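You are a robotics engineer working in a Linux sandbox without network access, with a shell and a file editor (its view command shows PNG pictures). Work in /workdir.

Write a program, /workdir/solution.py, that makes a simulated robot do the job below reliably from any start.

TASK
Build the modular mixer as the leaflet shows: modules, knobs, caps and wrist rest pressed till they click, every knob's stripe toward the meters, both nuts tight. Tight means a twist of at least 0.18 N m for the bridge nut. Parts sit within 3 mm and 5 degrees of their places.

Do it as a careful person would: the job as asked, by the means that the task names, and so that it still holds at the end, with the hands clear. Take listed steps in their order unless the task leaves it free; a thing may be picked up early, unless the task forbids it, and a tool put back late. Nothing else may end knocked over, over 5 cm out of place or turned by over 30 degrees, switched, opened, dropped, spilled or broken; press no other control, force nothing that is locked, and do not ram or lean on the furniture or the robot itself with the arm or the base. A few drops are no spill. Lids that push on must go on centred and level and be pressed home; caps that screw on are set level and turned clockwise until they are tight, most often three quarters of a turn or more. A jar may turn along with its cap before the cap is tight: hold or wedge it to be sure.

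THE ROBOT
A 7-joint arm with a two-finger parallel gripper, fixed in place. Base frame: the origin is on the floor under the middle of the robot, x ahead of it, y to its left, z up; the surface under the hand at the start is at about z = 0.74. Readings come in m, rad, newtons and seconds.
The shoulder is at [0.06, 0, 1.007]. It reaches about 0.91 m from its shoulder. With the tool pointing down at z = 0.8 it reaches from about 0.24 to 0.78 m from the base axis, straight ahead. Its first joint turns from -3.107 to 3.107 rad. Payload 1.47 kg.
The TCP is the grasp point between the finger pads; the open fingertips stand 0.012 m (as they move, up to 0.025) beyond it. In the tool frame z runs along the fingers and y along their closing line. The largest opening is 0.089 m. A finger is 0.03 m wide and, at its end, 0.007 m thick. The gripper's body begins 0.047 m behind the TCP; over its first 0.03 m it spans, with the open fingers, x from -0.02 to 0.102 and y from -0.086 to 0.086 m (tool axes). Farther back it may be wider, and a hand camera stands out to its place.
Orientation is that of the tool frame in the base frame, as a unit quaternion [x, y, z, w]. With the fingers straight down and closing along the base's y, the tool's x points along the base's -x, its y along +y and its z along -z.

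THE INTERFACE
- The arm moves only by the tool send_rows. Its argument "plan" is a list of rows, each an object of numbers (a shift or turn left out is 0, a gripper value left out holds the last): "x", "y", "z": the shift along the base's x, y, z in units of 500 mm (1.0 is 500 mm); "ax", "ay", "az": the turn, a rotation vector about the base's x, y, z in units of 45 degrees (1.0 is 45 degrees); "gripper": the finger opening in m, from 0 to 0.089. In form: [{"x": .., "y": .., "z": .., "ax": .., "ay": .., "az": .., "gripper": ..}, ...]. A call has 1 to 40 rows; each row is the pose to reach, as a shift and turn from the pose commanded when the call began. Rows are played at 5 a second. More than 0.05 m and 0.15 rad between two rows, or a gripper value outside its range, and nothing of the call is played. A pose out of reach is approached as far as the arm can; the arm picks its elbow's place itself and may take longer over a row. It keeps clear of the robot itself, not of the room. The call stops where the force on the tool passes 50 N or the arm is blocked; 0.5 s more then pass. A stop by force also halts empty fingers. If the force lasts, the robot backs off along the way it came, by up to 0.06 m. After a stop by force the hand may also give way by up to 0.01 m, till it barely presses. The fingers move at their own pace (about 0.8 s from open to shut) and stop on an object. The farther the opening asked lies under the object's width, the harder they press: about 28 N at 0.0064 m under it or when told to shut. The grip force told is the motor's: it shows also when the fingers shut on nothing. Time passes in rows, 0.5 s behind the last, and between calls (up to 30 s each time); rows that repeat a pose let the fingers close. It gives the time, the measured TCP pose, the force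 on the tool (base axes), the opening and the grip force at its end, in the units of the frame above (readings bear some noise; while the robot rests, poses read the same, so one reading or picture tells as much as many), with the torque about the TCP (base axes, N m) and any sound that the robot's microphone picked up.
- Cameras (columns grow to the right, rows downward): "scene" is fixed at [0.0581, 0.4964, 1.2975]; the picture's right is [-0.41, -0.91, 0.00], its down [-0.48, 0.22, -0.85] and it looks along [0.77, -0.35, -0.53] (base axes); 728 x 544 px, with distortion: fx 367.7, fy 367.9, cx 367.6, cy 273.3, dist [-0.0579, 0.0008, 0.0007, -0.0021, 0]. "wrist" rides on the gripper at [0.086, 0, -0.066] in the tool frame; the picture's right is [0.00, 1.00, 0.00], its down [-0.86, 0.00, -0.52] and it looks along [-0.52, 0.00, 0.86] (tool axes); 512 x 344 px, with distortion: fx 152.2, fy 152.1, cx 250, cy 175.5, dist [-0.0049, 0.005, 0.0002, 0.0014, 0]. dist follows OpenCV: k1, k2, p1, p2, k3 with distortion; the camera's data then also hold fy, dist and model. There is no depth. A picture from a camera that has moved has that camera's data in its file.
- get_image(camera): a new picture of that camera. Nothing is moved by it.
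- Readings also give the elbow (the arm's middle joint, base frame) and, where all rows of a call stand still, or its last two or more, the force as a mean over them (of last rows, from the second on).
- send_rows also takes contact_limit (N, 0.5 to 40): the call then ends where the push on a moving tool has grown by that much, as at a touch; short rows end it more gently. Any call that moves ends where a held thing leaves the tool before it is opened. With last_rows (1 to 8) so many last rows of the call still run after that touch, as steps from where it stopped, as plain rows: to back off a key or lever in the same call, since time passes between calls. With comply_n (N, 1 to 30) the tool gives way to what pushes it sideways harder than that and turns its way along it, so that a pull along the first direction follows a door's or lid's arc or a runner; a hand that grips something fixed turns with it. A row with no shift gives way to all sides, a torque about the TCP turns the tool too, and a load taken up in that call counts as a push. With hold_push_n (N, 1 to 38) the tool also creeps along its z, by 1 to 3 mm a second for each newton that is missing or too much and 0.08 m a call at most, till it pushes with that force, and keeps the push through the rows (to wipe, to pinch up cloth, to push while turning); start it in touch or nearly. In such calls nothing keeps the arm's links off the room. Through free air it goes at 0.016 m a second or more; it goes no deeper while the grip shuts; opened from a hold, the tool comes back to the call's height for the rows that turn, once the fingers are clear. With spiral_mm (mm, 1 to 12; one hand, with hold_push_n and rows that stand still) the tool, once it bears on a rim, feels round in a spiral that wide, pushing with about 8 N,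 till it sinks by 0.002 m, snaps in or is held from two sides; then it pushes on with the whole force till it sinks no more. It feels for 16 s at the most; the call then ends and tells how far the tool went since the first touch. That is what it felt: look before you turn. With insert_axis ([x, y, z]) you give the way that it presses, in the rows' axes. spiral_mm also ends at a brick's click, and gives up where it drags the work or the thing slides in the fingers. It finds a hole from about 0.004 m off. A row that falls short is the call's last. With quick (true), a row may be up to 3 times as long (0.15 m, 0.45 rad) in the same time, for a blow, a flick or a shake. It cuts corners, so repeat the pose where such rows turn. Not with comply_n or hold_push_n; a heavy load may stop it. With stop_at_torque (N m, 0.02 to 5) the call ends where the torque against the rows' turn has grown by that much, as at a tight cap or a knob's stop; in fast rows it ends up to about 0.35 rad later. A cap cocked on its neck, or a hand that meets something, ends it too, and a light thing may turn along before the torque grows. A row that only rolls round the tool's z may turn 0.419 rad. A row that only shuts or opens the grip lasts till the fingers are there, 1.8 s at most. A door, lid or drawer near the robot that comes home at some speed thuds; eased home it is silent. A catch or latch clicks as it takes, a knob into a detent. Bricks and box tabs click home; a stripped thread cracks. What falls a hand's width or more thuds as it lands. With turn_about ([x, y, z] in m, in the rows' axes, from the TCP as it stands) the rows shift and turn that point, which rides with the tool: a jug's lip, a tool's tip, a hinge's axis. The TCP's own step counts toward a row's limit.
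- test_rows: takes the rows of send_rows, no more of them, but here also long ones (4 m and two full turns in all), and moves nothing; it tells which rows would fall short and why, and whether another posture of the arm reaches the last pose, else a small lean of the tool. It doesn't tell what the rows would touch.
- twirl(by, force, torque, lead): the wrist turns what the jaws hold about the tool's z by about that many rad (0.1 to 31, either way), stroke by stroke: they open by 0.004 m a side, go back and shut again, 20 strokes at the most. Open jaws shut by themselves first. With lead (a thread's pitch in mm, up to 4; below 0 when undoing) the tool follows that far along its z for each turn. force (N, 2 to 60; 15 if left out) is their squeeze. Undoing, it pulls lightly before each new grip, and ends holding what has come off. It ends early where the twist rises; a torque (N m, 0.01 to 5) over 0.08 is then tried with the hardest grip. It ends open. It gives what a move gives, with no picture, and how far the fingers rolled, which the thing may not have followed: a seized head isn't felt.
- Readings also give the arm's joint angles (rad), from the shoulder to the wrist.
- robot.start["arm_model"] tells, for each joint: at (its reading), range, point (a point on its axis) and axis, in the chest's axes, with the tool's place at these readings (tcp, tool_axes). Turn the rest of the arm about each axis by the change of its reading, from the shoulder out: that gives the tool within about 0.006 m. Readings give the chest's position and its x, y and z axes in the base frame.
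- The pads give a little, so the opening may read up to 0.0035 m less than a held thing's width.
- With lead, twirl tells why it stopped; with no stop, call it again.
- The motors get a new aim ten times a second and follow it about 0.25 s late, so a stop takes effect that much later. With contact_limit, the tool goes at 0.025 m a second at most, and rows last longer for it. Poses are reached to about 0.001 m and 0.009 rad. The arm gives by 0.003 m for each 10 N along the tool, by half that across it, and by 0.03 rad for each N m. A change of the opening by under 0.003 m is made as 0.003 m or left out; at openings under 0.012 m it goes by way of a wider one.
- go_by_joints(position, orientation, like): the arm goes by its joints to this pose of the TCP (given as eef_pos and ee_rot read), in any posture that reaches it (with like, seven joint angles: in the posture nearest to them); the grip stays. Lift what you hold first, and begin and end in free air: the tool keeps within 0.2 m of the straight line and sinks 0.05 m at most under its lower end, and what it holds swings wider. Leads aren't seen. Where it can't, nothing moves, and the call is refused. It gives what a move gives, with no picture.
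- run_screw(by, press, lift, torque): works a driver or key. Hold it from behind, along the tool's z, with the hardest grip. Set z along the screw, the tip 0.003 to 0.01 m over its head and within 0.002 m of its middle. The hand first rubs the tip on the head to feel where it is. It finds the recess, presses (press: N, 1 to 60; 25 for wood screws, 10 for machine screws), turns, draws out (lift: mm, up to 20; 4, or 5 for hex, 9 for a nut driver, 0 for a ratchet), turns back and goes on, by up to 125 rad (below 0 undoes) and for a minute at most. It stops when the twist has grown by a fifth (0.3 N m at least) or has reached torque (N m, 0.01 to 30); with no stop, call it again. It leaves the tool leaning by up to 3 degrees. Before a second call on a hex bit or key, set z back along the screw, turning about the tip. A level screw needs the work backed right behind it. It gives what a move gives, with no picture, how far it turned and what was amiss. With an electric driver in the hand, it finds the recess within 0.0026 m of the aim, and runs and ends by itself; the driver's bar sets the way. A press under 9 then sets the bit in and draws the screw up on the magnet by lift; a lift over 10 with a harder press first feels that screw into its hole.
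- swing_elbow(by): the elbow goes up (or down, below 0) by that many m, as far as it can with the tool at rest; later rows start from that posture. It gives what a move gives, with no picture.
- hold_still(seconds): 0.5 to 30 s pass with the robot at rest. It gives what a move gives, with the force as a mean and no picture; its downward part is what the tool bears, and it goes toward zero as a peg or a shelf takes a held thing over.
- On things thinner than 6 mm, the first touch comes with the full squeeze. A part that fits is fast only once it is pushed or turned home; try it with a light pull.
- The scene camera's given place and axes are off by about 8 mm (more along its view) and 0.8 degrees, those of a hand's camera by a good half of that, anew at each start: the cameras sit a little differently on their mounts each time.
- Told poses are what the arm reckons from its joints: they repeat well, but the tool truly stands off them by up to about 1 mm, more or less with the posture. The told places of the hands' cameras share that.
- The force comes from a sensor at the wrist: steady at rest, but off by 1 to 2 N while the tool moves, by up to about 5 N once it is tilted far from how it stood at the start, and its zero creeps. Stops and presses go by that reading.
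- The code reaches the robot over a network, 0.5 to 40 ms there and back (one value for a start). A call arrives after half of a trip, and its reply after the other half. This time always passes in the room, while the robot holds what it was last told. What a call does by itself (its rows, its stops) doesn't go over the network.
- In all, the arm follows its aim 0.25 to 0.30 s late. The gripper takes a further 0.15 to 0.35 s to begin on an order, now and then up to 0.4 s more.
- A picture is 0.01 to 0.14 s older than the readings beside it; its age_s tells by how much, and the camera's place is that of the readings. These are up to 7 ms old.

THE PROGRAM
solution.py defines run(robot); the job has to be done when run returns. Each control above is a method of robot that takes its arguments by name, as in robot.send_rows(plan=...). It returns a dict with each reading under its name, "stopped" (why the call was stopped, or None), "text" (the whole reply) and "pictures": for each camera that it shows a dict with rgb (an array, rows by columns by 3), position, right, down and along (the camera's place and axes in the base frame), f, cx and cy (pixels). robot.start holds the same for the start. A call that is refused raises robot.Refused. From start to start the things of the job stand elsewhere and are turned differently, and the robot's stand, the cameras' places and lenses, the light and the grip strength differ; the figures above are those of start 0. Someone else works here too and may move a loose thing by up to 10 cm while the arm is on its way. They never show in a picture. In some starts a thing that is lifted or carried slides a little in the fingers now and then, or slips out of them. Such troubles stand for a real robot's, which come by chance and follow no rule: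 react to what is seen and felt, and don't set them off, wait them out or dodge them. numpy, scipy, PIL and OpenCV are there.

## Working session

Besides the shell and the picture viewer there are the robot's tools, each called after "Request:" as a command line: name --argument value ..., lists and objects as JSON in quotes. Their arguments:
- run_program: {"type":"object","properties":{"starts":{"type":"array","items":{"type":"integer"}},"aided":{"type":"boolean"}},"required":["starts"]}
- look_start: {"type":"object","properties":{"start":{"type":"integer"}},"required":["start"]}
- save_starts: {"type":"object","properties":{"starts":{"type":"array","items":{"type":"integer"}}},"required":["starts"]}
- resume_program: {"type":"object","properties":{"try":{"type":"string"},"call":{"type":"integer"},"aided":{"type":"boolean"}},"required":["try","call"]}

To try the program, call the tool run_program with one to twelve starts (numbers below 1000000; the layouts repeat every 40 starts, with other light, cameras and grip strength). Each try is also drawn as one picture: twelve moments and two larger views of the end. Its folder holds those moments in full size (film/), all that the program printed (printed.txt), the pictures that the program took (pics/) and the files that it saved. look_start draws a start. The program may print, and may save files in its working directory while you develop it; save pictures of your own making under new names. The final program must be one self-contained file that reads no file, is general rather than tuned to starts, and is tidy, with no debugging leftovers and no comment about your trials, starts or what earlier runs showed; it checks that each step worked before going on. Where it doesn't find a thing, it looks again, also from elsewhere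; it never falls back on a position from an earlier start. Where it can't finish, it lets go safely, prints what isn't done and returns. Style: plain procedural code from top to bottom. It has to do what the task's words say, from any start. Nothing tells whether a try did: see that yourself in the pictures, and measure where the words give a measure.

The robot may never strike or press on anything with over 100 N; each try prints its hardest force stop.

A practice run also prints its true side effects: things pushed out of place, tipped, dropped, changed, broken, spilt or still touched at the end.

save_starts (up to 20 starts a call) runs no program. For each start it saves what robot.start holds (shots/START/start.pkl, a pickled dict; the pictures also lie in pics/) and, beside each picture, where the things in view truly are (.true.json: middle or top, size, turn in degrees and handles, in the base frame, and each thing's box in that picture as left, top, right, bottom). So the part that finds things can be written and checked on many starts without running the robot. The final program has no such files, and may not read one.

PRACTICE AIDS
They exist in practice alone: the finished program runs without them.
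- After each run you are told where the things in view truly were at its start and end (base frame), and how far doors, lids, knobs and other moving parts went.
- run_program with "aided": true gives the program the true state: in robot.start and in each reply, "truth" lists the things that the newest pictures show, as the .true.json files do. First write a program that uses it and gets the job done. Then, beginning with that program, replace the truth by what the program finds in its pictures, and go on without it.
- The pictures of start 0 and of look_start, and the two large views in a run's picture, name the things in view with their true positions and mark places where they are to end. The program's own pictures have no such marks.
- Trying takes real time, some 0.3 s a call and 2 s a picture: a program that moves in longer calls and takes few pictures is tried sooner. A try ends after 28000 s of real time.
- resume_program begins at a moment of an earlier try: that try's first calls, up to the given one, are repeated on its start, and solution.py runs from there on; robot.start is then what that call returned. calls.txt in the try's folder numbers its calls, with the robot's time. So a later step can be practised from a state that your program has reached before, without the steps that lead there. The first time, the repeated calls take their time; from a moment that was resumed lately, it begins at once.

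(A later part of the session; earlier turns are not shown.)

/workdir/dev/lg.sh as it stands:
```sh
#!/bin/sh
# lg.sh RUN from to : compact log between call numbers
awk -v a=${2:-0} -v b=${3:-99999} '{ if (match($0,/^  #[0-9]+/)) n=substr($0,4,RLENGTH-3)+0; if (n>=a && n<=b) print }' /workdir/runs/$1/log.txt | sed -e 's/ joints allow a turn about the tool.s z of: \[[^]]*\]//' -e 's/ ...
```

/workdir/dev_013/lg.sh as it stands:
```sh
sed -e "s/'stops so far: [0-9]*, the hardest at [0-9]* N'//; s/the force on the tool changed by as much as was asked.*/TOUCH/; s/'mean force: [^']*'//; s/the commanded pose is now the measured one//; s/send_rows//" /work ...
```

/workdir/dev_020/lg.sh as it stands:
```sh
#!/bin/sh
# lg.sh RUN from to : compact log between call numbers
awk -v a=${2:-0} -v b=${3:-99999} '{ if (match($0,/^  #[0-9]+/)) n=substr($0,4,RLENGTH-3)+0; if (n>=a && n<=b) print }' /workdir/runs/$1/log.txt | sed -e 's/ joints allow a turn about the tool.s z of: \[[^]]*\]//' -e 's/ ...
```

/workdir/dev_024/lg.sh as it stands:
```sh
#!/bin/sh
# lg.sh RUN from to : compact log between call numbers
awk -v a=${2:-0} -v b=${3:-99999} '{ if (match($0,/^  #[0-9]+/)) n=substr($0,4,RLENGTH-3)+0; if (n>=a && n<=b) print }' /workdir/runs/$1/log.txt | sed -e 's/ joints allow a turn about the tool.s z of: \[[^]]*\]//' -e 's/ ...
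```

Request:
run_program --starts '[212,213,214,215,216,217,218,219,220,221,222,223]' --aided true

```text
start 212: the program ran to its end; ended at 2136 s after 830 calls; force stops 0; side effects: none; picture: runs/025_start212/film.png
truly, at the start (base frame, m): mixer frame middle [0.486, -0.006, 0.783], turned -93.0 degrees; meter bridge middle [0.613, -0.224, 0.755], turned -10.0 degrees; microphone module middle [0.542, 0.342, 0.768], turned -87.0 degrees; guitar module middle [0.485, 0.176, 0.768], turned -79.0 degrees; line module middle [0.46, 0.516, 0.761], turned -45.0 degrees; master module middle [0.666, 0.262, 0.761], turned -91.0 degrees; push-on knob middle [0.365, -0.411, 0.749], turned -165.0 degrees; push-on knob middle [0.363, -0.156, 0.749], turned -26.0 degrees; push-on knob middle [0.528, -0.365, 0.749], turned 19.0 degrees; push-on knob middle [0.702, -0.342, 0.749], turned 167.0 degrees; push-on knob middle [0.473, -0.177, 0.749], turned 0.0 degrees; push-on knob middle [0.664, -0.099, 0.749], turned -4.0 degrees; push-on knob middle [0.54, -0.454, 0.749], turned -119.0 degrees; push-on knob middle [0.626, -0.349, 0.749], turned -18.0 degrees; fader cap middle [0.386, -0.467, 0.748], turned 161.0 degrees; fader cap middle [0.458, -0.512, 0.748], turned 40.0 degrees
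truly, at the end (base frame, m): mixer frame middle [0.487, -0.006, 0.783], turned -93.0 degrees; meter bridge middle [0.59, -0.012, 0.8], turned -93.0 degrees; microphone module middle [0.488, 0.06, 0.776], turned -93.0 degrees; guitar module middle [0.485, 0.016, 0.776], turned -93.0 degrees; line module middle [0.483, -0.028, 0.776], turned -93.0 degrees; master module middle [0.481, -0.072, 0.776], turned -93.0 degrees; push-on knob middle [0.55, 0.057, 0.795], turned -93.0 degrees; push-on knob middle [0.543, -0.075, 0.795], turned -94.0 degrees; push-on knob middle [0.545, -0.032, 0.795], turned -92.0 degrees; push-on knob middle [0.547, 0.013, 0.795], turned -93.0 degrees; push-on knob middle [0.509, -0.073, 0.795], turned -93.0 degrees; push-on knob middle [0.511, -0.03, 0.795], turned -93.0 degrees; push-on knob middle [0.513, 0.014, 0.795], turned -94.0 degrees; push-on knob middle [0.516, 0.058, 0.795], turned -93.0 degrees; fader cap middle [0.43, 0.063, 0.793], turned -94.0 degrees; fader cap middle [0.427, 0.019, 0.793], turned 86.0 degrees
solution.py:1079: RuntimeWarning: invalid value encountered in divide
  return total / np.sqrt(count * len(edges) * len(shots))
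The mixer is built.
calls 830 lost mod60 mod80 kno262 cap497 bri553 miss

start 213: the program ran to its end; ended at 1057 s after 420 calls; force stops 0; side effects: none; picture: runs/025_start213/film.png
truly, at the start (base frame, m): mixer frame middle [0.622, 0.026, 0.783], turned -90.0 degrees; meter bridge middle [0.779, -0.332, 0.755], turned 18.0 degrees; microphone module middle [0.752, 0.414, 0.761], turned -27.0 degrees; guitar module middle [0.638, 0.19, 0.768], turned -93.0 degrees; line module middle [0.555, 0.404, 0.761], turned -59.0 degrees; master module middle [0.545, 0.256, 0.768], turned -91.0 degrees; push-on knob middle [0.399, -0.009, 0.749], turned 18.0 degrees; push-on knob middle [0.636, -0.132, 0.749], turned -86.0 degrees; push-on knob middle [0.732, -0.147, 0.749], turned -131.0 degrees; push-on knob middle [0.472, -0.278, 0.749], turned -61.0 degrees; push-on knob middle [0.566, -0.201, 0.749], turned 65.0 degrees; push-on knob middle [0.623, -0.221, 0.749], turned -177.0 degrees; push-on knob middle [0.434, -0.388, 0.749], turned -166.0 degrees; push-on knob middle [0.492, -0.385, 0.749], turned -14.0 degrees; fader cap middle [0.444, -0.13, 0.748], turned 107.0 degrees; fader cap middle [0.447, -0.052, 0.748], turned -109.0 degrees
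truly, at the end (base frame, m): mixer frame middle [0.623, 0.026, 0.783], turned -90.0 degrees; meter bridge middle [0.779, -0.332, 0.755], turned 18.0 degrees; microphone module middle [0.62, 0.092, 0.776], turned -90.0 degrees; guitar module middle [0.62, 0.048, 0.776], turned -90.0 degrees; line module middle [0.62, 0.004, 0.776], turned -90.0 degrees; master module middle [0.62, -0.04, 0.776], turned -90.0 degrees; push-on knob middle [0.682, 0.048, 0.795], turned -90.0 degrees; push-on knob middle [0.682, -0.04, 0.795], turned -89.0 degrees; push-on knob middle [0.682, 0.004, 0.795], turned -90.0 degrees; push-on knob middle [0.682, 0.092, 0.795], turned -90.0 degrees; push-on knob middle [0.648, -0.04, 0.795], turned -91.0 degrees; push-on knob middle [0.648, 0.092, 0.795], turned -90.0 degrees; push-on knob middle [0.624, -0.019, 0.794], turned -53.0 degrees; push-on knob middle [0.648, 0.004, 0.795], turned -90.0 degrees; fader cap middle [0.444, -0.13, 0.748], turned 107.0 degrees; fader cap middle [0.447, -0.052, 0.748], turned -109.0 degrees
Stopped: a knob can't be found or mounted
Not in place: blue knob, white cap, white cap, white cap, white cap, bridge, rest, gold nut, gold nut
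calls 420 lost mod33 mod138 kno333 miss

start 214: the program ran to its end; ended at 1881 s after 736 calls; force stops 0; side effects: none; picture: runs/025_start214/film.png
truly, at the start (base frame, m): mixer frame middle [0.467, -0.015, 0.783], turned 9.0 degrees; meter bridge middle [0.639, -0.302, 0.755], turned -96.0 degrees; microphone module middle [0.633, 0.364, 0.768], turned -90.0 degrees; guitar module middle [0.564, 0.176, 0.768], turned -86.0 degrees; line module middle [0.507, 0.536, 0.761], turned 47.0 degrees; master module middle [0.569, 0.274, 0.761], turned -86.0 degrees; push-on knob middle [0.684, -0.13, 0.749], turned 169.0 degrees; push-on knob middle [0.489, -0.287, 0.749], turned -166.0 degrees; push-on knob middle [0.378, -0.419, 0.749], turned -135.0 degrees; push-on knob middle [0.382, -0.315, 0.749], turned -20.0 degrees; push-on knob middle [0.566, -0.24, 0.749], turned 103.0 degrees; push-on knob middle [0.519, -0.488, 0.749], turned 178.0 degrees; push-on knob middle [0.437, -0.404, 0.749], turned 22.0 degrees; push-on knob middle [0.586, -0.459, 0.749], turned 64.0 degrees; fader cap middle [0.717, -0.212, 0.748], turned 171.0 degrees; fader cap middle [0.427, -0.342, 0.748], turned 39.0 degrees
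truly, at the end (base frame, m): mixer frame middle [0.467, -0.015, 0.783], turned 8.0 degrees; meter bridge middle [0.453, 0.087, 0.8], turned 9.0 degrees; microphone module middle [0.403, -0.027, 0.776], turned 8.0 degrees; guitar module middle [0.446, -0.021, 0.776], turned 8.0 degrees; line module middle [0.49, -0.014, 0.776], turned 8.0 degrees; master module middle [0.533, -0.008, 0.776], turned 8.0 degrees; push-on knob middle [0.393, 0.034, 0.796], turned 10.0 degrees; push-on knob middle [0.524, 0.054, 0.795], turned 8.0 degrees; push-on knob middle [0.437, 0.041, 0.795], turned 9.0 degrees; push-on knob middle [0.481, 0.047, 0.795], turned 9.0 degrees; push-on knob middle [0.529, 0.02, 0.795], turned 9.0 degrees; push-on knob middle [0.442, 0.007, 0.795], turned 8.0 degrees; push-on knob middle [0.486, 0.014, 0.795], turned 9.0 degrees; push-on knob middle [0.398, 0.001, 0.796], turned 9.0 degrees; fader cap middle [0.411, -0.084, 0.793], turned -172.0 degrees; fader cap middle [0.455, -0.078, 0.793], turned 8.0 degrees
solution.py:1982: UserWarning: Gimbal lock detected. Setting third angle to zero since it is not possible to uniquely determine all angles.
  if after: after(r, x, *a, **k)
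solution.py:1079: RuntimeWarning: invalid value encountered in divide
  return total / np.sqrt(count * len(edges) * len(shots))
Stopped: a rest can't be found or mounted
Not in place: rest, gold nut, gold nut
calls 736 lost mod60 kno196 kno285 cap393 cap409 miss

start 215: the program ran to its end; ended at 1013 s after 430 calls; force stops 0; side effects: none; picture: runs/025_start215/film.png
truly, at the start (base frame, m): mixer frame middle [0.529, 0.058, 0.783], turned -88.0 degrees; meter bridge middle [0.697, -0.163, 0.755], turned -91.0 degrees; microphone module middle [0.602, 0.379, 0.768], turned -89.0 degrees; guitar module middle [0.531, 0.24, 0.768], turned -92.0 degrees; line module middle [0.565, 0.516, 0.761], turned -96.0 degrees; master module middle [0.627, 0.309, 0.761], turned -91.0 degrees; push-on knob middle [0.508, -0.092, 0.749], turned 158.0 degrees; push-on knob middle [0.501, -0.176, 0.749], turned -66.0 degrees; push-on knob middle [0.584, -0.279, 0.749], turned -125.0 degrees; push-on knob middle [0.358, -0.062, 0.749], turned -43.0 degrees; push-on knob middle [0.704, -0.335, 0.749], turned -38.0 degrees; push-on knob middle [0.351, -0.287, 0.749], turned 54.0 degrees; push-on knob middle [0.611, -0.499, 0.749], turned -90.0 degrees; push-on knob middle [0.532, -0.379, 0.749], turned 74.0 degrees; fader cap middle [0.366, -0.382, 0.748], turned 159.0 degrees; fader cap middle [0.421, -0.25, 0.748], turned -81.0 degrees
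truly, at the end (base frame, m): mixer frame middle [0.529, 0.058, 0.783], turned -88.0 degrees; meter bridge middle [0.697, -0.163, 0.755], turned -91.0 degrees; microphone module middle [0.524, 0.124, 0.776], turned -88.0 degrees; guitar module middle [0.525, 0.08, 0.776], turned -88.0 degrees; line module middle [0.527, 0.036, 0.776], turned -87.0 degrees; master module middle [0.529, -0.008, 0.776], turned -87.0 degrees; push-on knob middle [0.586, 0.127, 0.795], turned -86.0 degrees; push-on knob middle [0.589, 0.039, 0.795], turned -87.0 degrees; push-on knob middle [0.587, 0.083, 0.795], turned -89.0 degrees; push-on knob middle [0.591, -0.005, 0.795], turned -87.0 degrees; push-on knob middle [0.553, 0.081, 0.795], turned -89.0 degrees; push-on knob middle [0.552, 0.125, 0.795], turned -88.0 degrees; push-on knob middle [0.557, -0.006, 0.795], turned -87.0 degrees; push-on knob middle [0.542, 0.027, 0.794], turned 126.0 degrees; fader cap middle [0.366, -0.382, 0.748], turned 159.0 degrees; fader cap middle [0.421, -0.25, 0.748], turned -81.0 degrees
Stopped: a knob can't be found or mounted
Not in place: blue knob, white cap, white cap, white cap, white cap, bridge, rest, gold nut, gold nut
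calls 430 lost mod60 kno279 miss

start 216: the program ran to its end; ended at 2703 s after 912 calls; force stops 0; side effects: none; picture: runs/025_start216/film.png
truly, at the start (base frame, m): mixer frame middle [0.534, 0.036, 0.783], turned 92.0 degrees; meter bridge middle [0.727, -0.313, 0.755], turned -178.0 degrees; microphone module middle [0.577, 0.334, 0.768], turned -83.0 degrees; guitar module middle [0.312, 0.026, 0.761], turned 6.0 degrees; line module middle [0.553, 0.474, 0.761], turned 73.0 degrees; master module middle [0.484, 0.222, 0.768], turned -85.0 degrees; push-on knob middle [0.328, -0.193, 0.749], turned 34.0 degrees; push-on knob middle [0.423, -0.32, 0.749], turned -82.0 degrees; push-on knob middle [0.449, -0.138, 0.749], turned -69.0 degrees; push-on knob middle [0.476, -0.335, 0.749], turned 45.0 degrees; push-on knob middle [0.377, 0.028, 0.749], turned -128.0 degrees; push-on knob middle [0.607, -0.124, 0.749], turned 18.0 degrees; push-on knob middle [0.372, -0.421, 0.749], turned -49.0 degrees; push-on knob middle [0.324, -0.129, 0.749], turned 81.0 degrees; fader cap middle [0.524, -0.176, 0.748], turned -73.0 degrees; fader cap middle [0.431, -0.447, 0.748], turned -68.0 degrees
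truly, at the end (base frame, m): mixer frame middle [0.534, 0.036, 0.783], turned 92.0 degrees; meter bridge middle [0.432, 0.032, 0.8], turned 92.0 degrees; microphone module middle [0.539, -0.03, 0.776], turned 92.0 degrees; guitar module middle [0.537, 0.014, 0.776], turned 92.0 degrees; line module middle [0.535, 0.058, 0.776], turned 92.0 degrees; master module middle [0.534, 0.102, 0.776], turned 92.0 degrees; push-on knob middle [0.473, 0.056, 0.795], turned 93.0 degrees; push-on knob middle [0.475, 0.012, 0.795], turned 91.0 degrees; push-on knob middle [0.472, 0.1, 0.795], turned 91.0 degrees; push-on knob middle [0.477, -0.032, 0.795], turned 92.0 degrees; push-on knob middle [0.511, -0.031, 0.795], turned 93.0 degrees; push-on knob middle [0.506, 0.101, 0.795], turned 93.0 degrees; push-on knob middle [0.507, 0.057, 0.795], turned 92.0 degrees; push-on knob middle [0.509, 0.013, 0.795], turned 93.0 degrees; fader cap middle [0.597, -0.028, 0.793], turned -88.0 degrees; fader cap middle [0.593, 0.06, 0.793], turned -87.0 degrees
solution.py:1982: UserWarning: Gimbal lock detected. Setting third angle to zero since it is not possible to uniquely determine all angles.
  if after: after(r, x, *a, **k)
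solution.py:1079: RuntimeWarning: invalid value encountered in divide
  return total / np.sqrt(count * len(edges) * len(shots))
Stopped: a rest can't be found or mounted
Not in place: rest, gold nut, gold nut
calls 912 lost mod63 kno302 cap413 cap431 bri543 miss

start 217: the program ran to its end; ended at 1992 s after 772 calls; force stops 0; side effects: none; picture: runs/025_start217/film.png
truly, at the start (base frame, m): mixer frame middle [0.528, 0.0, 0.783], turned -90.0 degrees; meter bridge middle [0.633, -0.299, 0.755], turned -91.0 degrees; microphone module middle [0.548, 0.341, 0.768], turned -85.0 degrees; guitar module middle [0.564, 0.172, 0.761], turned 95.0 degrees; line module middle [0.574, 0.466, 0.761], turned 84.0 degrees; master module middle [0.555, 0.26, 0.768], turned -90.0 degrees; push-on knob middle [0.702, -0.116, 0.749], turned 138.0 degrees; push-on knob middle [0.688, -0.169, 0.749], turned -33.0 degrees; push-on knob middle [0.725, -0.348, 0.749], turned 55.0 degrees; push-on knob middle [0.361, -0.197, 0.749], turned -10.0 degrees; push-on knob middle [0.351, -0.064, 0.749], turned -162.0 degrees; push-on knob middle [0.508, -0.242, 0.749], turned 123.0 degrees; push-on knob middle [0.349, -0.437, 0.749], turned -71.0 degrees; push-on knob middle [0.398, -0.234, 0.749], turned 11.0 degrees; fader cap middle [0.698, -0.059, 0.748], turned 68.0 degrees; fader cap middle [0.465, -0.42, 0.748], turned 127.0 degrees
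truly, at the end (base frame, m): mixer frame middle [0.528, 0.0, 0.783], turned -90.0 degrees; meter bridge middle [0.631, 0.0, 0.8], turned -90.0 degrees; microphone module middle [0.525, 0.066, 0.776], turned -90.0 degrees; guitar module middle [0.525, 0.022, 0.776], turned -90.0 degrees; line module middle [0.525, -0.022, 0.776], turned -90.0 degrees; master module middle [0.525, -0.066, 0.776], turned -90.0 degrees; push-on knob middle [0.587, 0.066, 0.795], turned -90.0 degrees; push-on knob middle [0.587, 0.022, 0.795], turned -91.0 degrees; push-on knob middle [0.587, -0.022, 0.795], turned -90.0 degrees; push-on knob middle [0.587, -0.066, 0.795], turned -91.0 degrees; push-on knob middle [0.553, 0.066, 0.795], turned -91.0 degrees; push-on knob middle [0.553, 0.022, 0.795], turned -91.0 degrees; push-on knob middle [0.553, -0.022, 0.795], turned -91.0 degrees; push-on knob middle [0.553, -0.066, 0.795], turned -91.0 degrees; fader cap middle [0.467, 0.022, 0.793], turned 90.0 degrees; fader cap middle [0.467, -0.066, 0.793], turned 90.0 degrees
solution.py:1079: RuntimeWarning: invalid value encountered in divide
  return total / np.sqrt(count * len(edges) * len(shots))
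The mixer is built.
calls 772 lost mod60 kno198 cap493 bri556 res642 miss

start 218: the program ran to its end; ended at 1666 s after 739 calls; force stops 0; side effects: none; picture: runs/025_start218/film.png
truly, at the start (base frame, m): mixer frame middle [0.538, 0.098, 0.783], turned -91.0 degrees; meter bridge middle [0.667, -0.145, 0.755], turned -69.0 degrees; microphone module middle [0.633, 0.57, 0.761], turned -167.0 degrees; guitar module middle [0.563, 0.267, 0.768], turned -88.0 degrees; line module middle [0.512, 0.589, 0.761], turned 165.0 degrees; master module middle [0.541, 0.356, 0.768], turned -85.0 degrees; push-on knob middle [0.391, -0.228, 0.749], turned -55.0 degrees; push-on knob middle [0.43, -0.14, 0.749], turned 103.0 degrees; push-on knob middle [0.426, -0.417, 0.749], turned -58.0 degrees; push-on knob middle [0.353, 0.058, 0.749], turned 61.0 degrees; push-on knob middle [0.464, -0.269, 0.749], turned 91.0 degrees; push-on knob middle [0.443, -0.33, 0.749], turned -57.0 degrees; push-on knob middle [0.557, -0.179, 0.749], turned -129.0 degrees; push-on knob middle [0.352, -0.101, 0.749], turned -90.0 degrees; fader cap middle [0.598, -0.377, 0.748], turned -63.0 degrees; fader cap middle [0.463, -0.066, 0.748], turned -71.0 degrees
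truly, at the end (base frame, m): mixer frame middle [0.538, 0.098, 0.783], turned -91.0 degrees; meter bridge middle [0.641, 0.096, 0.8], turned -91.0 degrees; microphone module middle [0.537, 0.164, 0.776], turned -92.0 degrees; guitar module middle [0.536, 0.12, 0.776], turned -91.0 degrees; line module middle [0.535, 0.076, 0.776], turned -91.0 degrees; master module middle [0.533, 0.032, 0.776], turned -91.0 degrees; push-on knob middle [0.597, 0.075, 0.795], turned -91.0 degrees; push-on knob middle [0.599, 0.163, 0.795], turned -92.0 degrees; push-on knob middle [0.598, 0.119, 0.795], turned -90.0 degrees; push-on knob middle [0.595, 0.031, 0.795], turned -91.0 degrees; push-on knob middle [0.564, 0.12, 0.795], turned -92.0 degrees; push-on knob middle [0.561, 0.032, 0.795], turned -91.0 degrees; push-on knob middle [0.565, 0.164, 0.795], turned -91.0 degrees; push-on knob middle [0.563, 0.076, 0.795], turned -91.0 degrees; fader cap middle [0.477, 0.078, 0.793], turned -91.0 degrees; fader cap middle [0.479, 0.166, 0.793], turned -91.0 degrees
solution.py:1079: RuntimeWarning: invalid value encountered in divide
  return total / np.sqrt(count * len(edges) * len(shots))
Stopped: it found no way there; nothing moved
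Not in place: rest, gold nut, gold nut
calls 738 lost mod61 kno217 kno240 cap422 cap438 miss

start 219: the program ran to its end; ended at 997 s after 461 calls; force stops 0; side effects: none; picture: runs/025_start219/film.png
truly, at the start (base frame, m): mixer frame middle [0.628, -0.006, 0.783], turned 6.0 degrees; meter bridge middle [0.597, -0.264, 0.755], turned -93.0 degrees; microphone module middle [0.622, 0.341, 0.761], turned -89.0 degrees; guitar module middle [0.616, 0.199, 0.761], turned 90.0 degrees; line module middle [0.58, 0.526, 0.761], turned -60.0 degrees; master module middle [0.604, 0.263, 0.768], turned -89.0 degrees; push-on knob middle [0.674, -0.271, 0.749], turned -3.0 degrees; push-on knob middle [0.57, -0.411, 0.749], turned 164.0 degrees; push-on knob middle [0.504, -0.349, 0.749], turned 116.0 degrees; push-on knob middle [0.456, -0.107, 0.749], turned 30.0 degrees; push-on knob middle [0.417, -0.203, 0.749], turned -137.0 degrees; push-on knob middle [0.802, -0.157, 0.749], turned -34.0 degrees; push-on knob middle [0.816, -0.216, 0.749], turned 86.0 degrees; push-on knob middle [0.553, -0.509, 0.749], turned 137.0 degrees; fader cap middle [0.672, -0.38, 0.748], turned 74.0 degrees; fader cap middle [0.459, -0.26, 0.748], turned -23.0 degrees
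truly, at the end (base frame, m): mixer frame middle [0.629, -0.006, 0.783], turned 6.0 degrees; meter bridge middle [0.597, -0.264, 0.755], turned -93.0 degrees; microphone module middle [0.564, -0.015, 0.776], turned 6.0 degrees; guitar module middle [0.607, -0.01, 0.776], turned 6.0 degrees; line module middle [0.651, -0.006, 0.776], turned 6.0 degrees; master module middle [0.588, 0.198, 0.768], turned 106.0 degrees; push-on knob middle [0.674, -0.271, 0.749], turned -3.0 degrees; push-on knob middle [0.57, -0.411, 0.749], turned 164.0 degrees; push-on knob middle [0.504, -0.349, 0.749], turned 116.0 degrees; push-on knob middle [0.456, -0.107, 0.749], turned 30.0 degrees; push-on knob middle [0.417, -0.203, 0.749], turned -137.0 degrees; push-on knob middle [0.802, -0.157, 0.749], turned -34.0 degrees; push-on knob middle [0.816, -0.216, 0.749], turned 86.0 degrees; push-on knob middle [0.553, -0.509, 0.749], turned 137.0 degrees; fader cap middle [0.672, -0.38, 0.748], turned 74.0 degrees; fader cap middle [0.459, -0.26, 0.748], turned -23.0 degrees
Stopped: a module can't be found or mounted
Not in place: master module, red knob, red knob, red knob, red knob, blue knob, blue knob, blue knob, blue knob, white cap, white cap, white cap, white cap, bridge, rest, gold nut, gold nut
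calls 461 lost mod40 mod54 miss mod255 mod266 mod277 mod300 mod311

start 220: the program ran to its end; ended at 2596 s after 1000 calls; force stops 0; side effects: none; picture: runs/025_start220/film.png
truly, at the start (base frame, m): mixer frame middle [0.537, 0.008, 0.783], turned 92.0 degrees; meter bridge middle [0.637, -0.278, 0.755], turned 7.0 degrees; microphone module middle [0.488, 0.343, 0.768], turned -94.0 degrees; guitar module middle [0.499, 0.196, 0.768], turned -87.0 degrees; line module middle [0.612, 0.503, 0.761], turned -24.0 degrees; master module middle [0.495, 0.262, 0.768], turned -88.0 degrees; push-on knob middle [0.309, 0.004, 0.749], turned -128.0 degrees; push-on knob middle [0.566, -0.489, 0.749], turned 115.0 degrees; push-on knob middle [0.314, -0.438, 0.749], turned -5.0 degrees; push-on knob middle [0.482, -0.443, 0.749], turned 42.0 degrees; push-on knob middle [0.487, -0.234, 0.749], turned 49.0 degrees; push-on knob middle [0.491, -0.492, 0.749], turned 10.0 degrees; push-on knob middle [0.549, -0.154, 0.749], turned -89.0 degrees; push-on knob middle [0.468, -0.279, 0.749], turned -46.0 degrees; fader cap middle [0.382, -0.277, 0.748], turned -163.0 degrees; fader cap middle [0.31, -0.289, 0.748], turned 174.0 degrees
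truly, at the end (base frame, m): mixer frame middle [0.537, 0.008, 0.783], turned 92.0 degrees; meter bridge middle [0.434, 0.005, 0.8], turned 92.0 degrees; microphone module middle [0.542, -0.058, 0.776], turned 92.0 degrees; guitar module middle [0.54, -0.014, 0.776], turned 92.0 degrees; line module middle [0.538, 0.03, 0.776], turned 92.0 degrees; master module middle [0.537, 0.074, 0.776], turned 92.0 degrees; push-on knob middle [0.48, -0.06, 0.795], turned 92.0 degrees; push-on knob middle [0.478, -0.016, 0.795], turned 91.0 degrees; push-on knob middle [0.475, 0.072, 0.795], turned 91.0 degrees; push-on knob middle [0.476, 0.028, 0.795], turned 92.0 degrees; push-on knob middle [0.51, 0.029, 0.795], turned 93.0 degrees; push-on knob middle [0.512, -0.015, 0.795], turned 92.0 degrees; push-on knob middle [0.509, 0.073, 0.795], turned 90.0 degrees; push-on knob middle [0.514, -0.059, 0.795], turned 91.0 degrees; fader cap middle [0.595, 0.076, 0.793], turned -88.0 degrees; fader cap middle [0.596, 0.032, 0.793], turned -88.0 degrees
solution.py:1982: UserWarning: Gimbal lock detected. Setting third angle to zero since it is not possible to uniquely determine all angles.
  if after: after(r, x, *a, **k)
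solution.py:1079: RuntimeWarning: invalid value encountered in divide
  return total / np.sqrt(count * len(edges) * len(shots))
Stopped: a rest can't be found or mounted
Not in place: rest, gold nut, gold nut
calls 1000 lost mod63 mod83 mod154 kno301 cap456 miss

start 221: the program ran to its end; ended at 1140 s after 420 calls; force stops 0; side effects: none; picture: runs/025_start221/film.png
truly, at the start (base frame, m): mixer frame middle [0.474, 0.009, 0.783], turned -96.0 degrees; meter bridge middle [0.616, -0.323, 0.755], turned 74.0 degrees; microphone module middle [0.491, 0.338, 0.768], turned -88.0 degrees; guitar module middle [0.484, 0.185, 0.768], turned -86.0 degrees; line module middle [0.542, 0.496, 0.761], turned -127.0 degrees; master module middle [0.485, 0.262, 0.768], turned -93.0 degrees; push-on knob middle [0.381, -0.276, 0.749], turned 105.0 degrees; push-on knob middle [0.295, -0.462, 0.749], turned 78.0 degrees; push-on knob middle [0.423, -0.3, 0.749], turned -104.0 degrees; push-on knob middle [0.32, -0.381, 0.749], turned 161.0 degrees; push-on knob middle [0.291, -0.326, 0.749], turned 102.0 degrees; push-on knob middle [0.698, -0.068, 0.749], turned 137.0 degrees; push-on knob middle [0.437, -0.169, 0.749], turned 111.0 degrees; push-on knob middle [0.526, -0.273, 0.749], turned 86.0 degrees; fader cap middle [0.382, -0.21, 0.748], turned 153.0 degrees; fader cap middle [0.653, -0.461, 0.748], turned 99.0 degrees
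truly, at the end (base frame, m): mixer frame middle [0.475, 0.009, 0.783], turned -96.0 degrees; meter bridge middle [0.616, -0.323, 0.755], turned 74.0 degrees; microphone module middle [0.479, 0.075, 0.776], turned -96.0 degrees; guitar module middle [0.475, 0.031, 0.776], turned -97.0 degrees; line module middle [0.47, -0.013, 0.776], turned -97.0 degrees; master module middle [0.465, -0.057, 0.776], turned -96.0 degrees; push-on knob middle [0.541, 0.068, 0.795], turned -97.0 degrees; push-on knob middle [0.531, -0.02, 0.795], turned -96.0 degrees; push-on knob middle [0.526, -0.063, 0.795], turned -96.0 degrees; push-on knob middle [0.536, 0.024, 0.795], turned -97.0 degrees; push-on knob middle [0.482, -0.029, 0.794], turned -70.0 degrees; push-on knob middle [0.492, -0.06, 0.795], turned -96.0 degrees; push-on knob middle [0.507, 0.071, 0.795], turned -97.0 degrees; push-on knob middle [0.502, 0.028, 0.795], turned -96.0 degrees; fader cap middle [0.382, -0.21, 0.748], turned 153.0 degrees; fader cap middle [0.653, -0.461, 0.748], turned 99.0 degrees
Stopped: a knob can't be found or mounted
Not in place: blue knob, white cap, white cap, white cap, white cap, bridge, rest, gold nut, gold nut
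calls 420 lost mod57 mod76 kno295 miss

start 222: the program ran to its end; ended at 1908 s after 716 calls; force stops 0; side effects: none; picture: runs/025_start222/film.png
truly, at the start (base frame, m): mixer frame middle [0.574, 0.107, 0.783], turned -99.0 degrees; meter bridge middle [0.707, -0.324, 0.755], turned -92.0 degrees; microphone module middle [0.642, 0.461, 0.761], turned -102.0 degrees; guitar module middle [0.56, 0.291, 0.768], turned -85.0 degrees; line module middle [0.489, 0.616, 0.761], turned -132.0 degrees; master module middle [0.58, 0.37, 0.768], turned -86.0 degrees; push-on knob middle [0.407, -0.326, 0.749], turned 53.0 degrees; push-on knob middle [0.348, -0.282, 0.749], turned 58.0 degrees; push-on knob middle [0.573, -0.166, 0.749], turned 22.0 degrees; push-on knob middle [0.424, -0.419, 0.749], turned 112.0 degrees; push-on knob middle [0.623, -0.113, 0.749], turned -153.0 degrees; push-on knob middle [0.683, -0.105, 0.749], turned -26.0 degrees; push-on knob middle [0.402, -0.199, 0.749], turned 149.0 degrees; push-on knob middle [0.469, -0.229, 0.749], turned 160.0 degrees; fader cap middle [0.411, -0.122, 0.748], turned -135.0 degrees; fader cap middle [0.469, -0.125, 0.748], turned 17.0 degrees
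truly, at the end (base frame, m): mixer frame middle [0.575, 0.107, 0.783], turned -99.0 degrees; meter bridge middle [0.707, -0.324, 0.755], turned -92.0 degrees; microphone module middle [0.583, 0.173, 0.776], turned -99.0 degrees; guitar module middle [0.576, 0.13, 0.776], turned -100.0 degrees; line module middle [0.569, 0.086, 0.776], turned -99.0 degrees; master module middle [0.561, 0.043, 0.776], turned -99.0 degrees; push-on knob middle [0.644, 0.163, 0.795], turned -99.0 degrees; push-on knob middle [0.63, 0.076, 0.795], turned -100.0 degrees; push-on knob middle [0.623, 0.033, 0.795], turned -99.0 degrees; push-on knob middle [0.637, 0.119, 0.795], turned -99.0 degrees; push-on knob middle [0.61, 0.168, 0.795], turned -100.0 degrees; push-on knob middle [0.589, 0.038, 0.795], turned -99.0 degrees; push-on knob middle [0.603, 0.125, 0.795], turned -100.0 degrees; push-on knob middle [0.596, 0.082, 0.795], turned -99.0 degrees; fader cap middle [0.502, 0.095, 0.809], turned -148.0 degrees; fader cap middle [0.511, 0.096, 0.793], turned 81.0 degrees
Stopped: a cap can't be found or mounted
Not in place: white cap, white cap, bridge, rest, gold nut, gold nut
calls 716 lost mod41 mod169 kno318 cap490 miss

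start 223: the program ran to its end; ended at 2561 s after 897 calls; force stops 0; side effects: none; picture: runs/025_start223/film.png
truly, at the start (base frame, m): mixer frame middle [0.427, -0.05, 0.783], turned -90.0 degrees; meter bridge middle [0.531, -0.366, 0.755], turned -89.0 degrees; microphone module middle [0.433, 0.281, 0.768], turned -95.0 degrees; guitar module middle [0.376, 0.13, 0.761], turned 96.0 degrees; line module middle [0.537, 0.447, 0.761], turned 135.0 degrees; master module middle [0.474, 0.211, 0.768], turned -88.0 degrees; push-on knob middle [0.479, -0.439, 0.749], turned 122.0 degrees; push-on knob middle [0.272, -0.188, 0.749], turned -68.0 degrees; push-on knob middle [0.609, -0.212, 0.749], turned 45.0 degrees; push-on knob middle [0.369, -0.465, 0.749], turned -116.0 degrees; push-on knob middle [0.453, -0.335, 0.749], turned 76.0 degrees; push-on knob middle [0.314, -0.22, 0.749], turned 84.0 degrees; push-on knob middle [0.525, -0.226, 0.749], turned -126.0 degrees; push-on knob middle [0.608, -0.123, 0.749], turned -136.0 degrees; fader cap middle [0.391, -0.236, 0.748], turned 178.0 degrees; fader cap middle [0.263, -0.44, 0.748], turned 68.0 degrees
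truly, at the end (base frame, m): mixer frame middle [0.428, -0.05, 0.783], turned -90.0 degrees; meter bridge middle [0.531, -0.05, 0.8], turned -90.0 degrees; microphone module middle [0.425, 0.016, 0.776], turned -90.0 degrees; guitar module middle [0.425, -0.028, 0.776], turned -90.0 degrees; line module middle [0.425, -0.072, 0.776], turned -90.0 degrees; master module middle [0.425, -0.116, 0.776], turned -90.0 degrees; push-on knob middle [0.487, -0.028, 0.795], turned -90.0 degrees; push-on knob middle [0.487, -0.116, 0.795], turned -90.0 degrees; push-on knob middle [0.487, 0.016, 0.795], turned -91.0 degrees; push-on knob middle [0.487, -0.072, 0.795], turned -90.0 degrees; push-on knob middle [0.453, -0.072, 0.795], turned -90.0 degrees; push-on knob middle [0.453, 0.016, 0.795], turned -90.0 degrees; push-on knob middle [0.453, -0.028, 0.795], turned -89.0 degrees; push-on knob middle [0.453, -0.116, 0.795], turned -89.0 degrees; fader cap middle [0.367, 0.016, 0.793], turned -90.0 degrees; fader cap middle [0.367, -0.116, 0.793], turned 89.0 degrees
solution.py:1982: UserWarning: Gimbal lock detected. Setting third angle to zero since it is not possible to uniquely determine all angles.
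  if after: after(r, x, *a, **k)
solution.py:1079: RuntimeWarning: invalid value encountered in divide
  return total / np.sqrt(count * len(edges) * len(shots))
Stopped: a rest can't be found or mounted
Not in place: rest, gold nut, gold nut
calls 897 lost mod59 kno279 cap396 bri537 res622 miss
```

```bash
cd /workdir
sh dev/lg.sh 025_start219 225 330 190 | head -120
```

```text
#225 6{hp16} t573 p[650.3 -8.6 821.6] F[-4.6 0.3 8.9] Tz0.03 w8.1 g28
above 9.6
#226 6{hp25} t575 p[650.1 -8.7 811.9] F[-14.1 0.3 23.1] Tz0.04 w8.1 g28 heard: snap
FEED module4.line True
#227 3 t577 p[650.1 -8.8 812.0] F[0.2 1.0 -0.5] Tz-0.01 w17.7 g0
#228 4 t578 p[649.5 -8.8 835.5] F[-0.2 0.9 -0.7] Tz-0.01 w17.7 g0
PRESS module4.line True : snap
ADVANCE module1.master tries 8 call 228
#229 28 t585 p[421.2 381.2 869.0] F[-0.2 1.0 -0.6] Tz-0.02 w88.9 g0
confirm @230 module1.master True 0.74 (447.7 416.8 739.8|-170.0 0.0 0.0) moved 0.1 ERR[-0.3 -1.2 0.1|180.0] tilt 0 mast
inspect module1.master (447.7 416.8 739.8|-170.0 0.0 0.0) ERR[-0.3 -1.2 0.1|180.0] tilt 0 mast
PLAN module1.master cost 0.12 w8 tilt 0 spin 2.5 seat (66.0 -2.0 7.7|0.0 0.0 0.0) 0.3s
#231 24 t592 p[447.7 420.0 840.6] F[0.1 0.9 -0.3] Tz-0.01 w54.9 g0
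confirm @232 module1.master True 0.69 (448.4 417.0 739.8|-170.0 -0.0 0.0) moved 0.8 ERR[0.4 -1.0 0.1|-180.0] tilt 0 mast
#233 2 t593 p[448.0 420.8 839.9] F[0.0 1.0 -0.6] Tz-0.02 w20.0 g0
#234 2 t594 p[447.9 420.8 834.1] F[0.1 1.2 -0.4] Tz-0.01 w20.0 g0
#235 7{cl6} t596 p[448.6 420.9 820.6] F[-0.3 0.9 0.5] Tz-0.02 w20.0 g0 stopped in row 5: TOUCH
#236 2 t597 p[447.0 420.3 832.9] F[0.2 1.0 -0.5] Tz-0.01 w20.0 g0
ADVANCE module1.master tries 9 call 236
#237 25 t603 p[327.9 308.2 999.7] F[0.5 0.8 -0.7] Tz-0.03 w88.9 g0
#238 go_by_joints t605 p[328.0 308.0 1000.4] F[0.2 0.9 -0.9] Tz-0.04 w88.9 g0
#239 14 t608 p[418.1 384.6 867.9] F[-0.1 1.1 -0.7] Tz-0.01 w88.9 g0
confirm @240 module1.master True 0.69 (448.0 417.2 739.8|-170.1 -0.0 0.0) moved 0.5 ERR[0.0 -0.8 0.1|179.9] tilt 0 mast
inspect module1.master (448.0 417.2 739.8|-170.1 -0.0 0.0) ERR[0.0 -0.8 0.1|179.9] tilt 0 mast
PLAN module1.master cost 0.42 w24 tilt 0 spin 0.9 seat (66.0 -2.0 7.7|0.0 0.0 0.0) 0.3s
#241 13 t613 p[447.9 421.1 839.6] F[-0.1 1.0 -0.6] Tz-0.01 w70.7 g0
confirm @242 module1.master True 0.78 (448.1 417.5 739.8|-170.2 -0.0 0.0) moved 0.4 ERR[0.1 -0.5 0.1|179.8] tilt 0 mast
#243 2 t614 p[448.0 421.1 839.7] F[-0.3 1.0 -0.5] Tz-0.01 w35.9 g0
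#244 2 t615 p[448.2 421.6 833.3] F[0.0 1.2 -0.6] Tz-0.01 w35.9 g0
#245 7{cl6} t617 p[448.0 421.4 805.0] F[0.2 1.1 -0.6] Tz-0.01 w35.9 g0
#246 3 t619 p[447.8 421.5 805.1] F[-0.3 1.0 -0.7] Tz-0.01 w23.9 g28
#247 35 t627 p[693.7 -4.5 860.4] F[0.0 1.3 -2.8] Tz-0.02 w23.9 g28
frame @248 0.71 (1.1 0.3 0.0|0.1 0.0 0.0) ERR[0.1 -0.4 -0.5|-0.1] tilt 0 mixe
grip @248 module1.master 0.51 change (0.3 -0.1 -0.2|0.3 -0.1 0.2) ERR[0.1 -1.2 -0.2|179.8] tilt 0 mast
#249 2 t628 p[695.0 -3.9 853.0] F[0.1 1.4 -3.0] Tz-0.01 w23.9 g29
#250 2 t629 p[694.9 -4.0 852.0] F[-0.1 1.2 -2.9] Tz-0.01 w23.9 g28
lined True (0.4 -0.0 39.4|-0.0 -0.1 0.1)
#251 23{cl3} t631 p[694.8 -4.3 840.0] F[0.0 0.8 -3.0] Tz0.00 w23.9 g28 stopped in row 9: TOUCH
above 27.4
#252 6{hp8} t633 p[694.8 -4.2 830.3] F[-2.8 -0.8 4.5] Tz-0.01 w23.9 g28
above 17.7
#253 6{hp16} t635 p[694.7 -4.7 823.9] F[-6.4 -0.4 12.5] Tz-0.12 w23.9 g28
above 11.3
#254 6{hp25} t636 p[695.7 -5.7 820.8] F[-11.7 -0.7 22.7] Tz0.03 w23.9 g28
above 8.2
#255 6{hp33} t638 p[695.3 -5.8 819.9] F[-14.9 -1.0 30.5] Tz0.06 w23.9 g28
above 7.3
FEED module1.master False
#256 12{cl14} t641 p[694.1 -3.5 840.8] F[0.0 1.1 -2.9] Tz-0.02 w23.9 g28
#257 3 t642 p[694.6 -4.2 861.5] F[0.1 1.0 -3.0] Tz-0.02 w23.9 g28
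frame @258 0.71 (0.0 -0.0 0.0|-0.0 0.0 0.0) ERR[0.1 -0.4 -0.5|-0.1] tilt 0 mixe
grip @258 module1.master 0.50 change (-0.7 -0.3 -1.3|-0.1 0.0 0.8) ERR[-0.3 0.0 0.0|-179.8] tilt 0 mast
#259 2 t643 p[695.5 -5.4 851.4] F[0.3 1.3 -3.1] Tz0.00 w23.9 g28
#260 2 t644 p[695.7 -4.5 851.5] F[0.3 1.2 -3.1] Tz-0.01 w23.9 g28
#261 2 t645 p[695.5 -5.6 851.8] F[-0.2 1.1 -3.1] Tz-0.01 w23.9 g28
#262 2 t646 p[695.3 -5.2 851.7] F[-0.1 1.3 -3.1] Tz-0.01 w23.9 g28
lined True (-0.1 -0.4 40.2|0.3 0.1 -0.1)
#263 23{cl3} t649 p[695.0 -4.3 834.9] F[-0.3 1.9 -4.3] Tz-0.01 w23.9 g28 stopped in row 11: TOUCH
above 23.4
#264 6{hp16} t651 p[695.5 -4.4 822.1] F[-6.3 1.8 9.7] Tz0.03 w23.9 g28
above 10.6
#265 6{hp25} t652 p[696.0 -5.7 820.3] F[-12.0 1.1 22.7] Tz0.05 w23.9 g28
above 8.8
#266 6{hp33} t654 p[696.2 -5.9 819.9] F[-17.2 1.6 31.7] Tz0.01 w23.9 g28
above 8.5
FEED module1.master False
#267 12{cl14} t657 p[695.1 -5.0 839.0] F[0.2 0.9 -3.1] Tz-0.01 w23.9 g28
#268 9 t660 p[694.8 -4.2 860.0] F[0.1 1.1 -2.8] Tz-0.01 w23.9 g28
frame @269 0.72 (0.2 -0.4 0.0|0.1 0.0 0.0) ERR[0.3 -0.7 -0.5|-0.0] tilt 0 mixe
grip @269 module1.master 0.51 change (-0.5 0.2 -0.5|-0.0 -1.9 -0.0) ERR[-0.2 -0.9 -0.1|179.7] tilt 2 mast
#270 2 t661 p[694.9 -3.0 851.8] F[-0.2 1.2 -3.1] Tz-0.01 w23.9 g28
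#271 2 t662 p[694.9 -3.2 851.1] F[-0.1 0.8 -3.1] Tz-0.01 w23.9 g28
#272 2 t663 p[694.9 -3.3 851.0] F[0.0 1.2 -3.1] Tz-0.01 w23.9 g28
#273 2 t664 p[694.7 -3.3 851.4] F[-0.1 1.0 -2.9] Tz-0.01 w23.9 g28
lined True (-0.2 -0.3 40.2|0.3 -0.1 -0.2)
#274 23{cl3} t666 p[694.9 -3.3 834.8] F[0.0 0.9 -4.5] Tz-0.03 w23.9 g28 stopped in row 11: TOUCH
above 23.6
#275 6{hp16} t668 p[695.5 -3.8 822.4] F[-7.3 1.1 9.7] Tz0.04 w23.9 g28
above 11.2
#276 6{hp25} t670 p[695.7 -5.0 820.7] F[-14.5 -0.6 23.3] Tz0.06 w23.9 g28
above 9.5
#277 6{hp33} t672 p[695.9 -5.2 820.3] F[-18.2 -0.3 30.3] Tz0.04 w23.9 g28
above 9.1
FEED module1.master False
#278 12{cl14} t674 p[695.2 -3.3 839.3] F[0.1 0.1 -2.5] Tz-0.04 w23.9 g28
#279 24 t680 p[594.4 202.2 819.4] F[0.1 1.2 -2.8] Tz-0.01 w23.9 g28
#280 12{cl3} t683 p[594.0 202.0 804.3] F[0.0 1.1 -2.8] Tz-0.02 w23.9 g28 stopped in row 10: TOUCH
#281 3 t684 p[593.9 202.0 804.3] F[-0.2 1.2 -0.6] Tz-0.01 w33.5 g0
#282 4 t686 p[594.0 202.4 844.3] F[-0.3 1.2 -0.6] Tz-0.02 w33.5 g0
ADVANCE module1.master tries 10 call 282
#283 8 t688 p[546.3 204.0 868.9] F[-0.1 1.2 -0.6] Tz-0.02 w88.9 g0
confirm @284 module1.master True 0.82 (591.2 200.5 740.1|86.4 -0.3 -0.2) moved 0.6 ERR[-0.9 -0.6 0.5|-179.6] tilt 0 mast
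inspect module1.master (591.2 200.5 740.1|86.4 -0.3 -0.2) ERR[-0.9 -0.6 0.5|-179.6] tilt 0 mast
PLAN module1.master cost 0.03 w8 tilt 1 spin 1.2 seat (66.0 -2.0 7.7|0.0 0.0 0.0) 0.3s
#285 18 t693 p[594.4 200.6 840.5] F[0.0 0.9 -0.5] Tz-0.01 w54.9 g0
confirm @286 module1.master True 0.70 (591.1 200.5 740.1|86.6 -0.3 -0.2) moved 0.2 ERR[-1.1 -0.6 0.5|-179.4] tilt 0 mast
#287 2 t695 p[594.3 200.6 840.5] F[-0.3 0.9 -0.5] Tz-0.01 w20.0 g0
#288 3 t696 p[593.8 200.6 820.4] F[-0.3 0.9 -1.0] Tz-0.01 w20.0 g0
#289 5{cl6} t698 p[594.3 200.7 806.4] F[-0.3 0.7 1.5] Tz-0.01 w20.0 g0
#290 3 t699 p[594.0 200.6 805.4] F[-1.0 1.2 -0.7] Tz-0.02 w8.1 g28
#291 23 t705 p[694.8 -4.5 860.6] F[-0.2 0.9 -2.9] Tz-0.02 w8.1 g28
frame @292 0.79 (-0.1 0.5 0.0|0.1 -0.0 0.0) ERR[-0.8 -0.3 -0.5|0.1] tilt 0 mixe
grip @292 module1.master 0.52 change (-0.9 -0.3 0.9|0.1 -0.1 0.4) ERR[-1.7 5.2 -1.0|180.0] tilt 0 mast
#293 2 t706 p[695.4 -3.5 854.0] F[-0.1 0.9 -2.9] Tz-0.02 w8.1 g28
#294 2 t707 p[695.4 -3.5 854.1] F[0.0 0.7 -3.0] Tz-0.01 w8.1 g28
#295 2 t708 p[695.7 -3.8 854.1] F[0.0 1.1 -2.9] Tz-0.02 w8.1 g28
#296 2 t709 p[695.7 -3.9 854.1] F[0.1 1.1 -3.1] Tz-0.02 w8.1 g28
lined True (0.1 0.1 40.5|-0.2 0.1 0.2)
#297 23{cl3} t711 p[695.0 -4.5 838.2] F[-0.3 1.0 -2.8] Tz-0.02 w8.1 g28 stopped in row 11: TOUCH
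above 24.6
#298 6{hp16} t713 p[695.1 -1.9 829.2] F[-11.4 3.6 14.3] Tz-0.09 w8.8 g28
above 15.5
#299 6{hp25} t715 p[696.0 -2.0 828.7] F[-15.0 4.1 22.0] Tz-0.09 w8.8 g28
above 15.0
#300 6{hp33} t716 p[697.0 -2.0 828.2] F[-19.0 3.9 31.7] Tz-0.06 w8.3 g28
above 14.5
FEED module1.master False
#301 10{cl14} t719 p[694.9 -3.9 840.1] F[-0.1 1.1 -2.9] Tz-0.02 w8.1 g28
#302 9 t721 p[695.3 -3.9 861.9] F[0.0 1.1 -3.1] Tz-0.01 w8.1 g28
frame @303 0.73 (-0.0 -0.1 0.0|-0.2 -0.0 0.0) ERR[-0.9 -0.4 -0.5|-0.1] tilt 0 mixe
```

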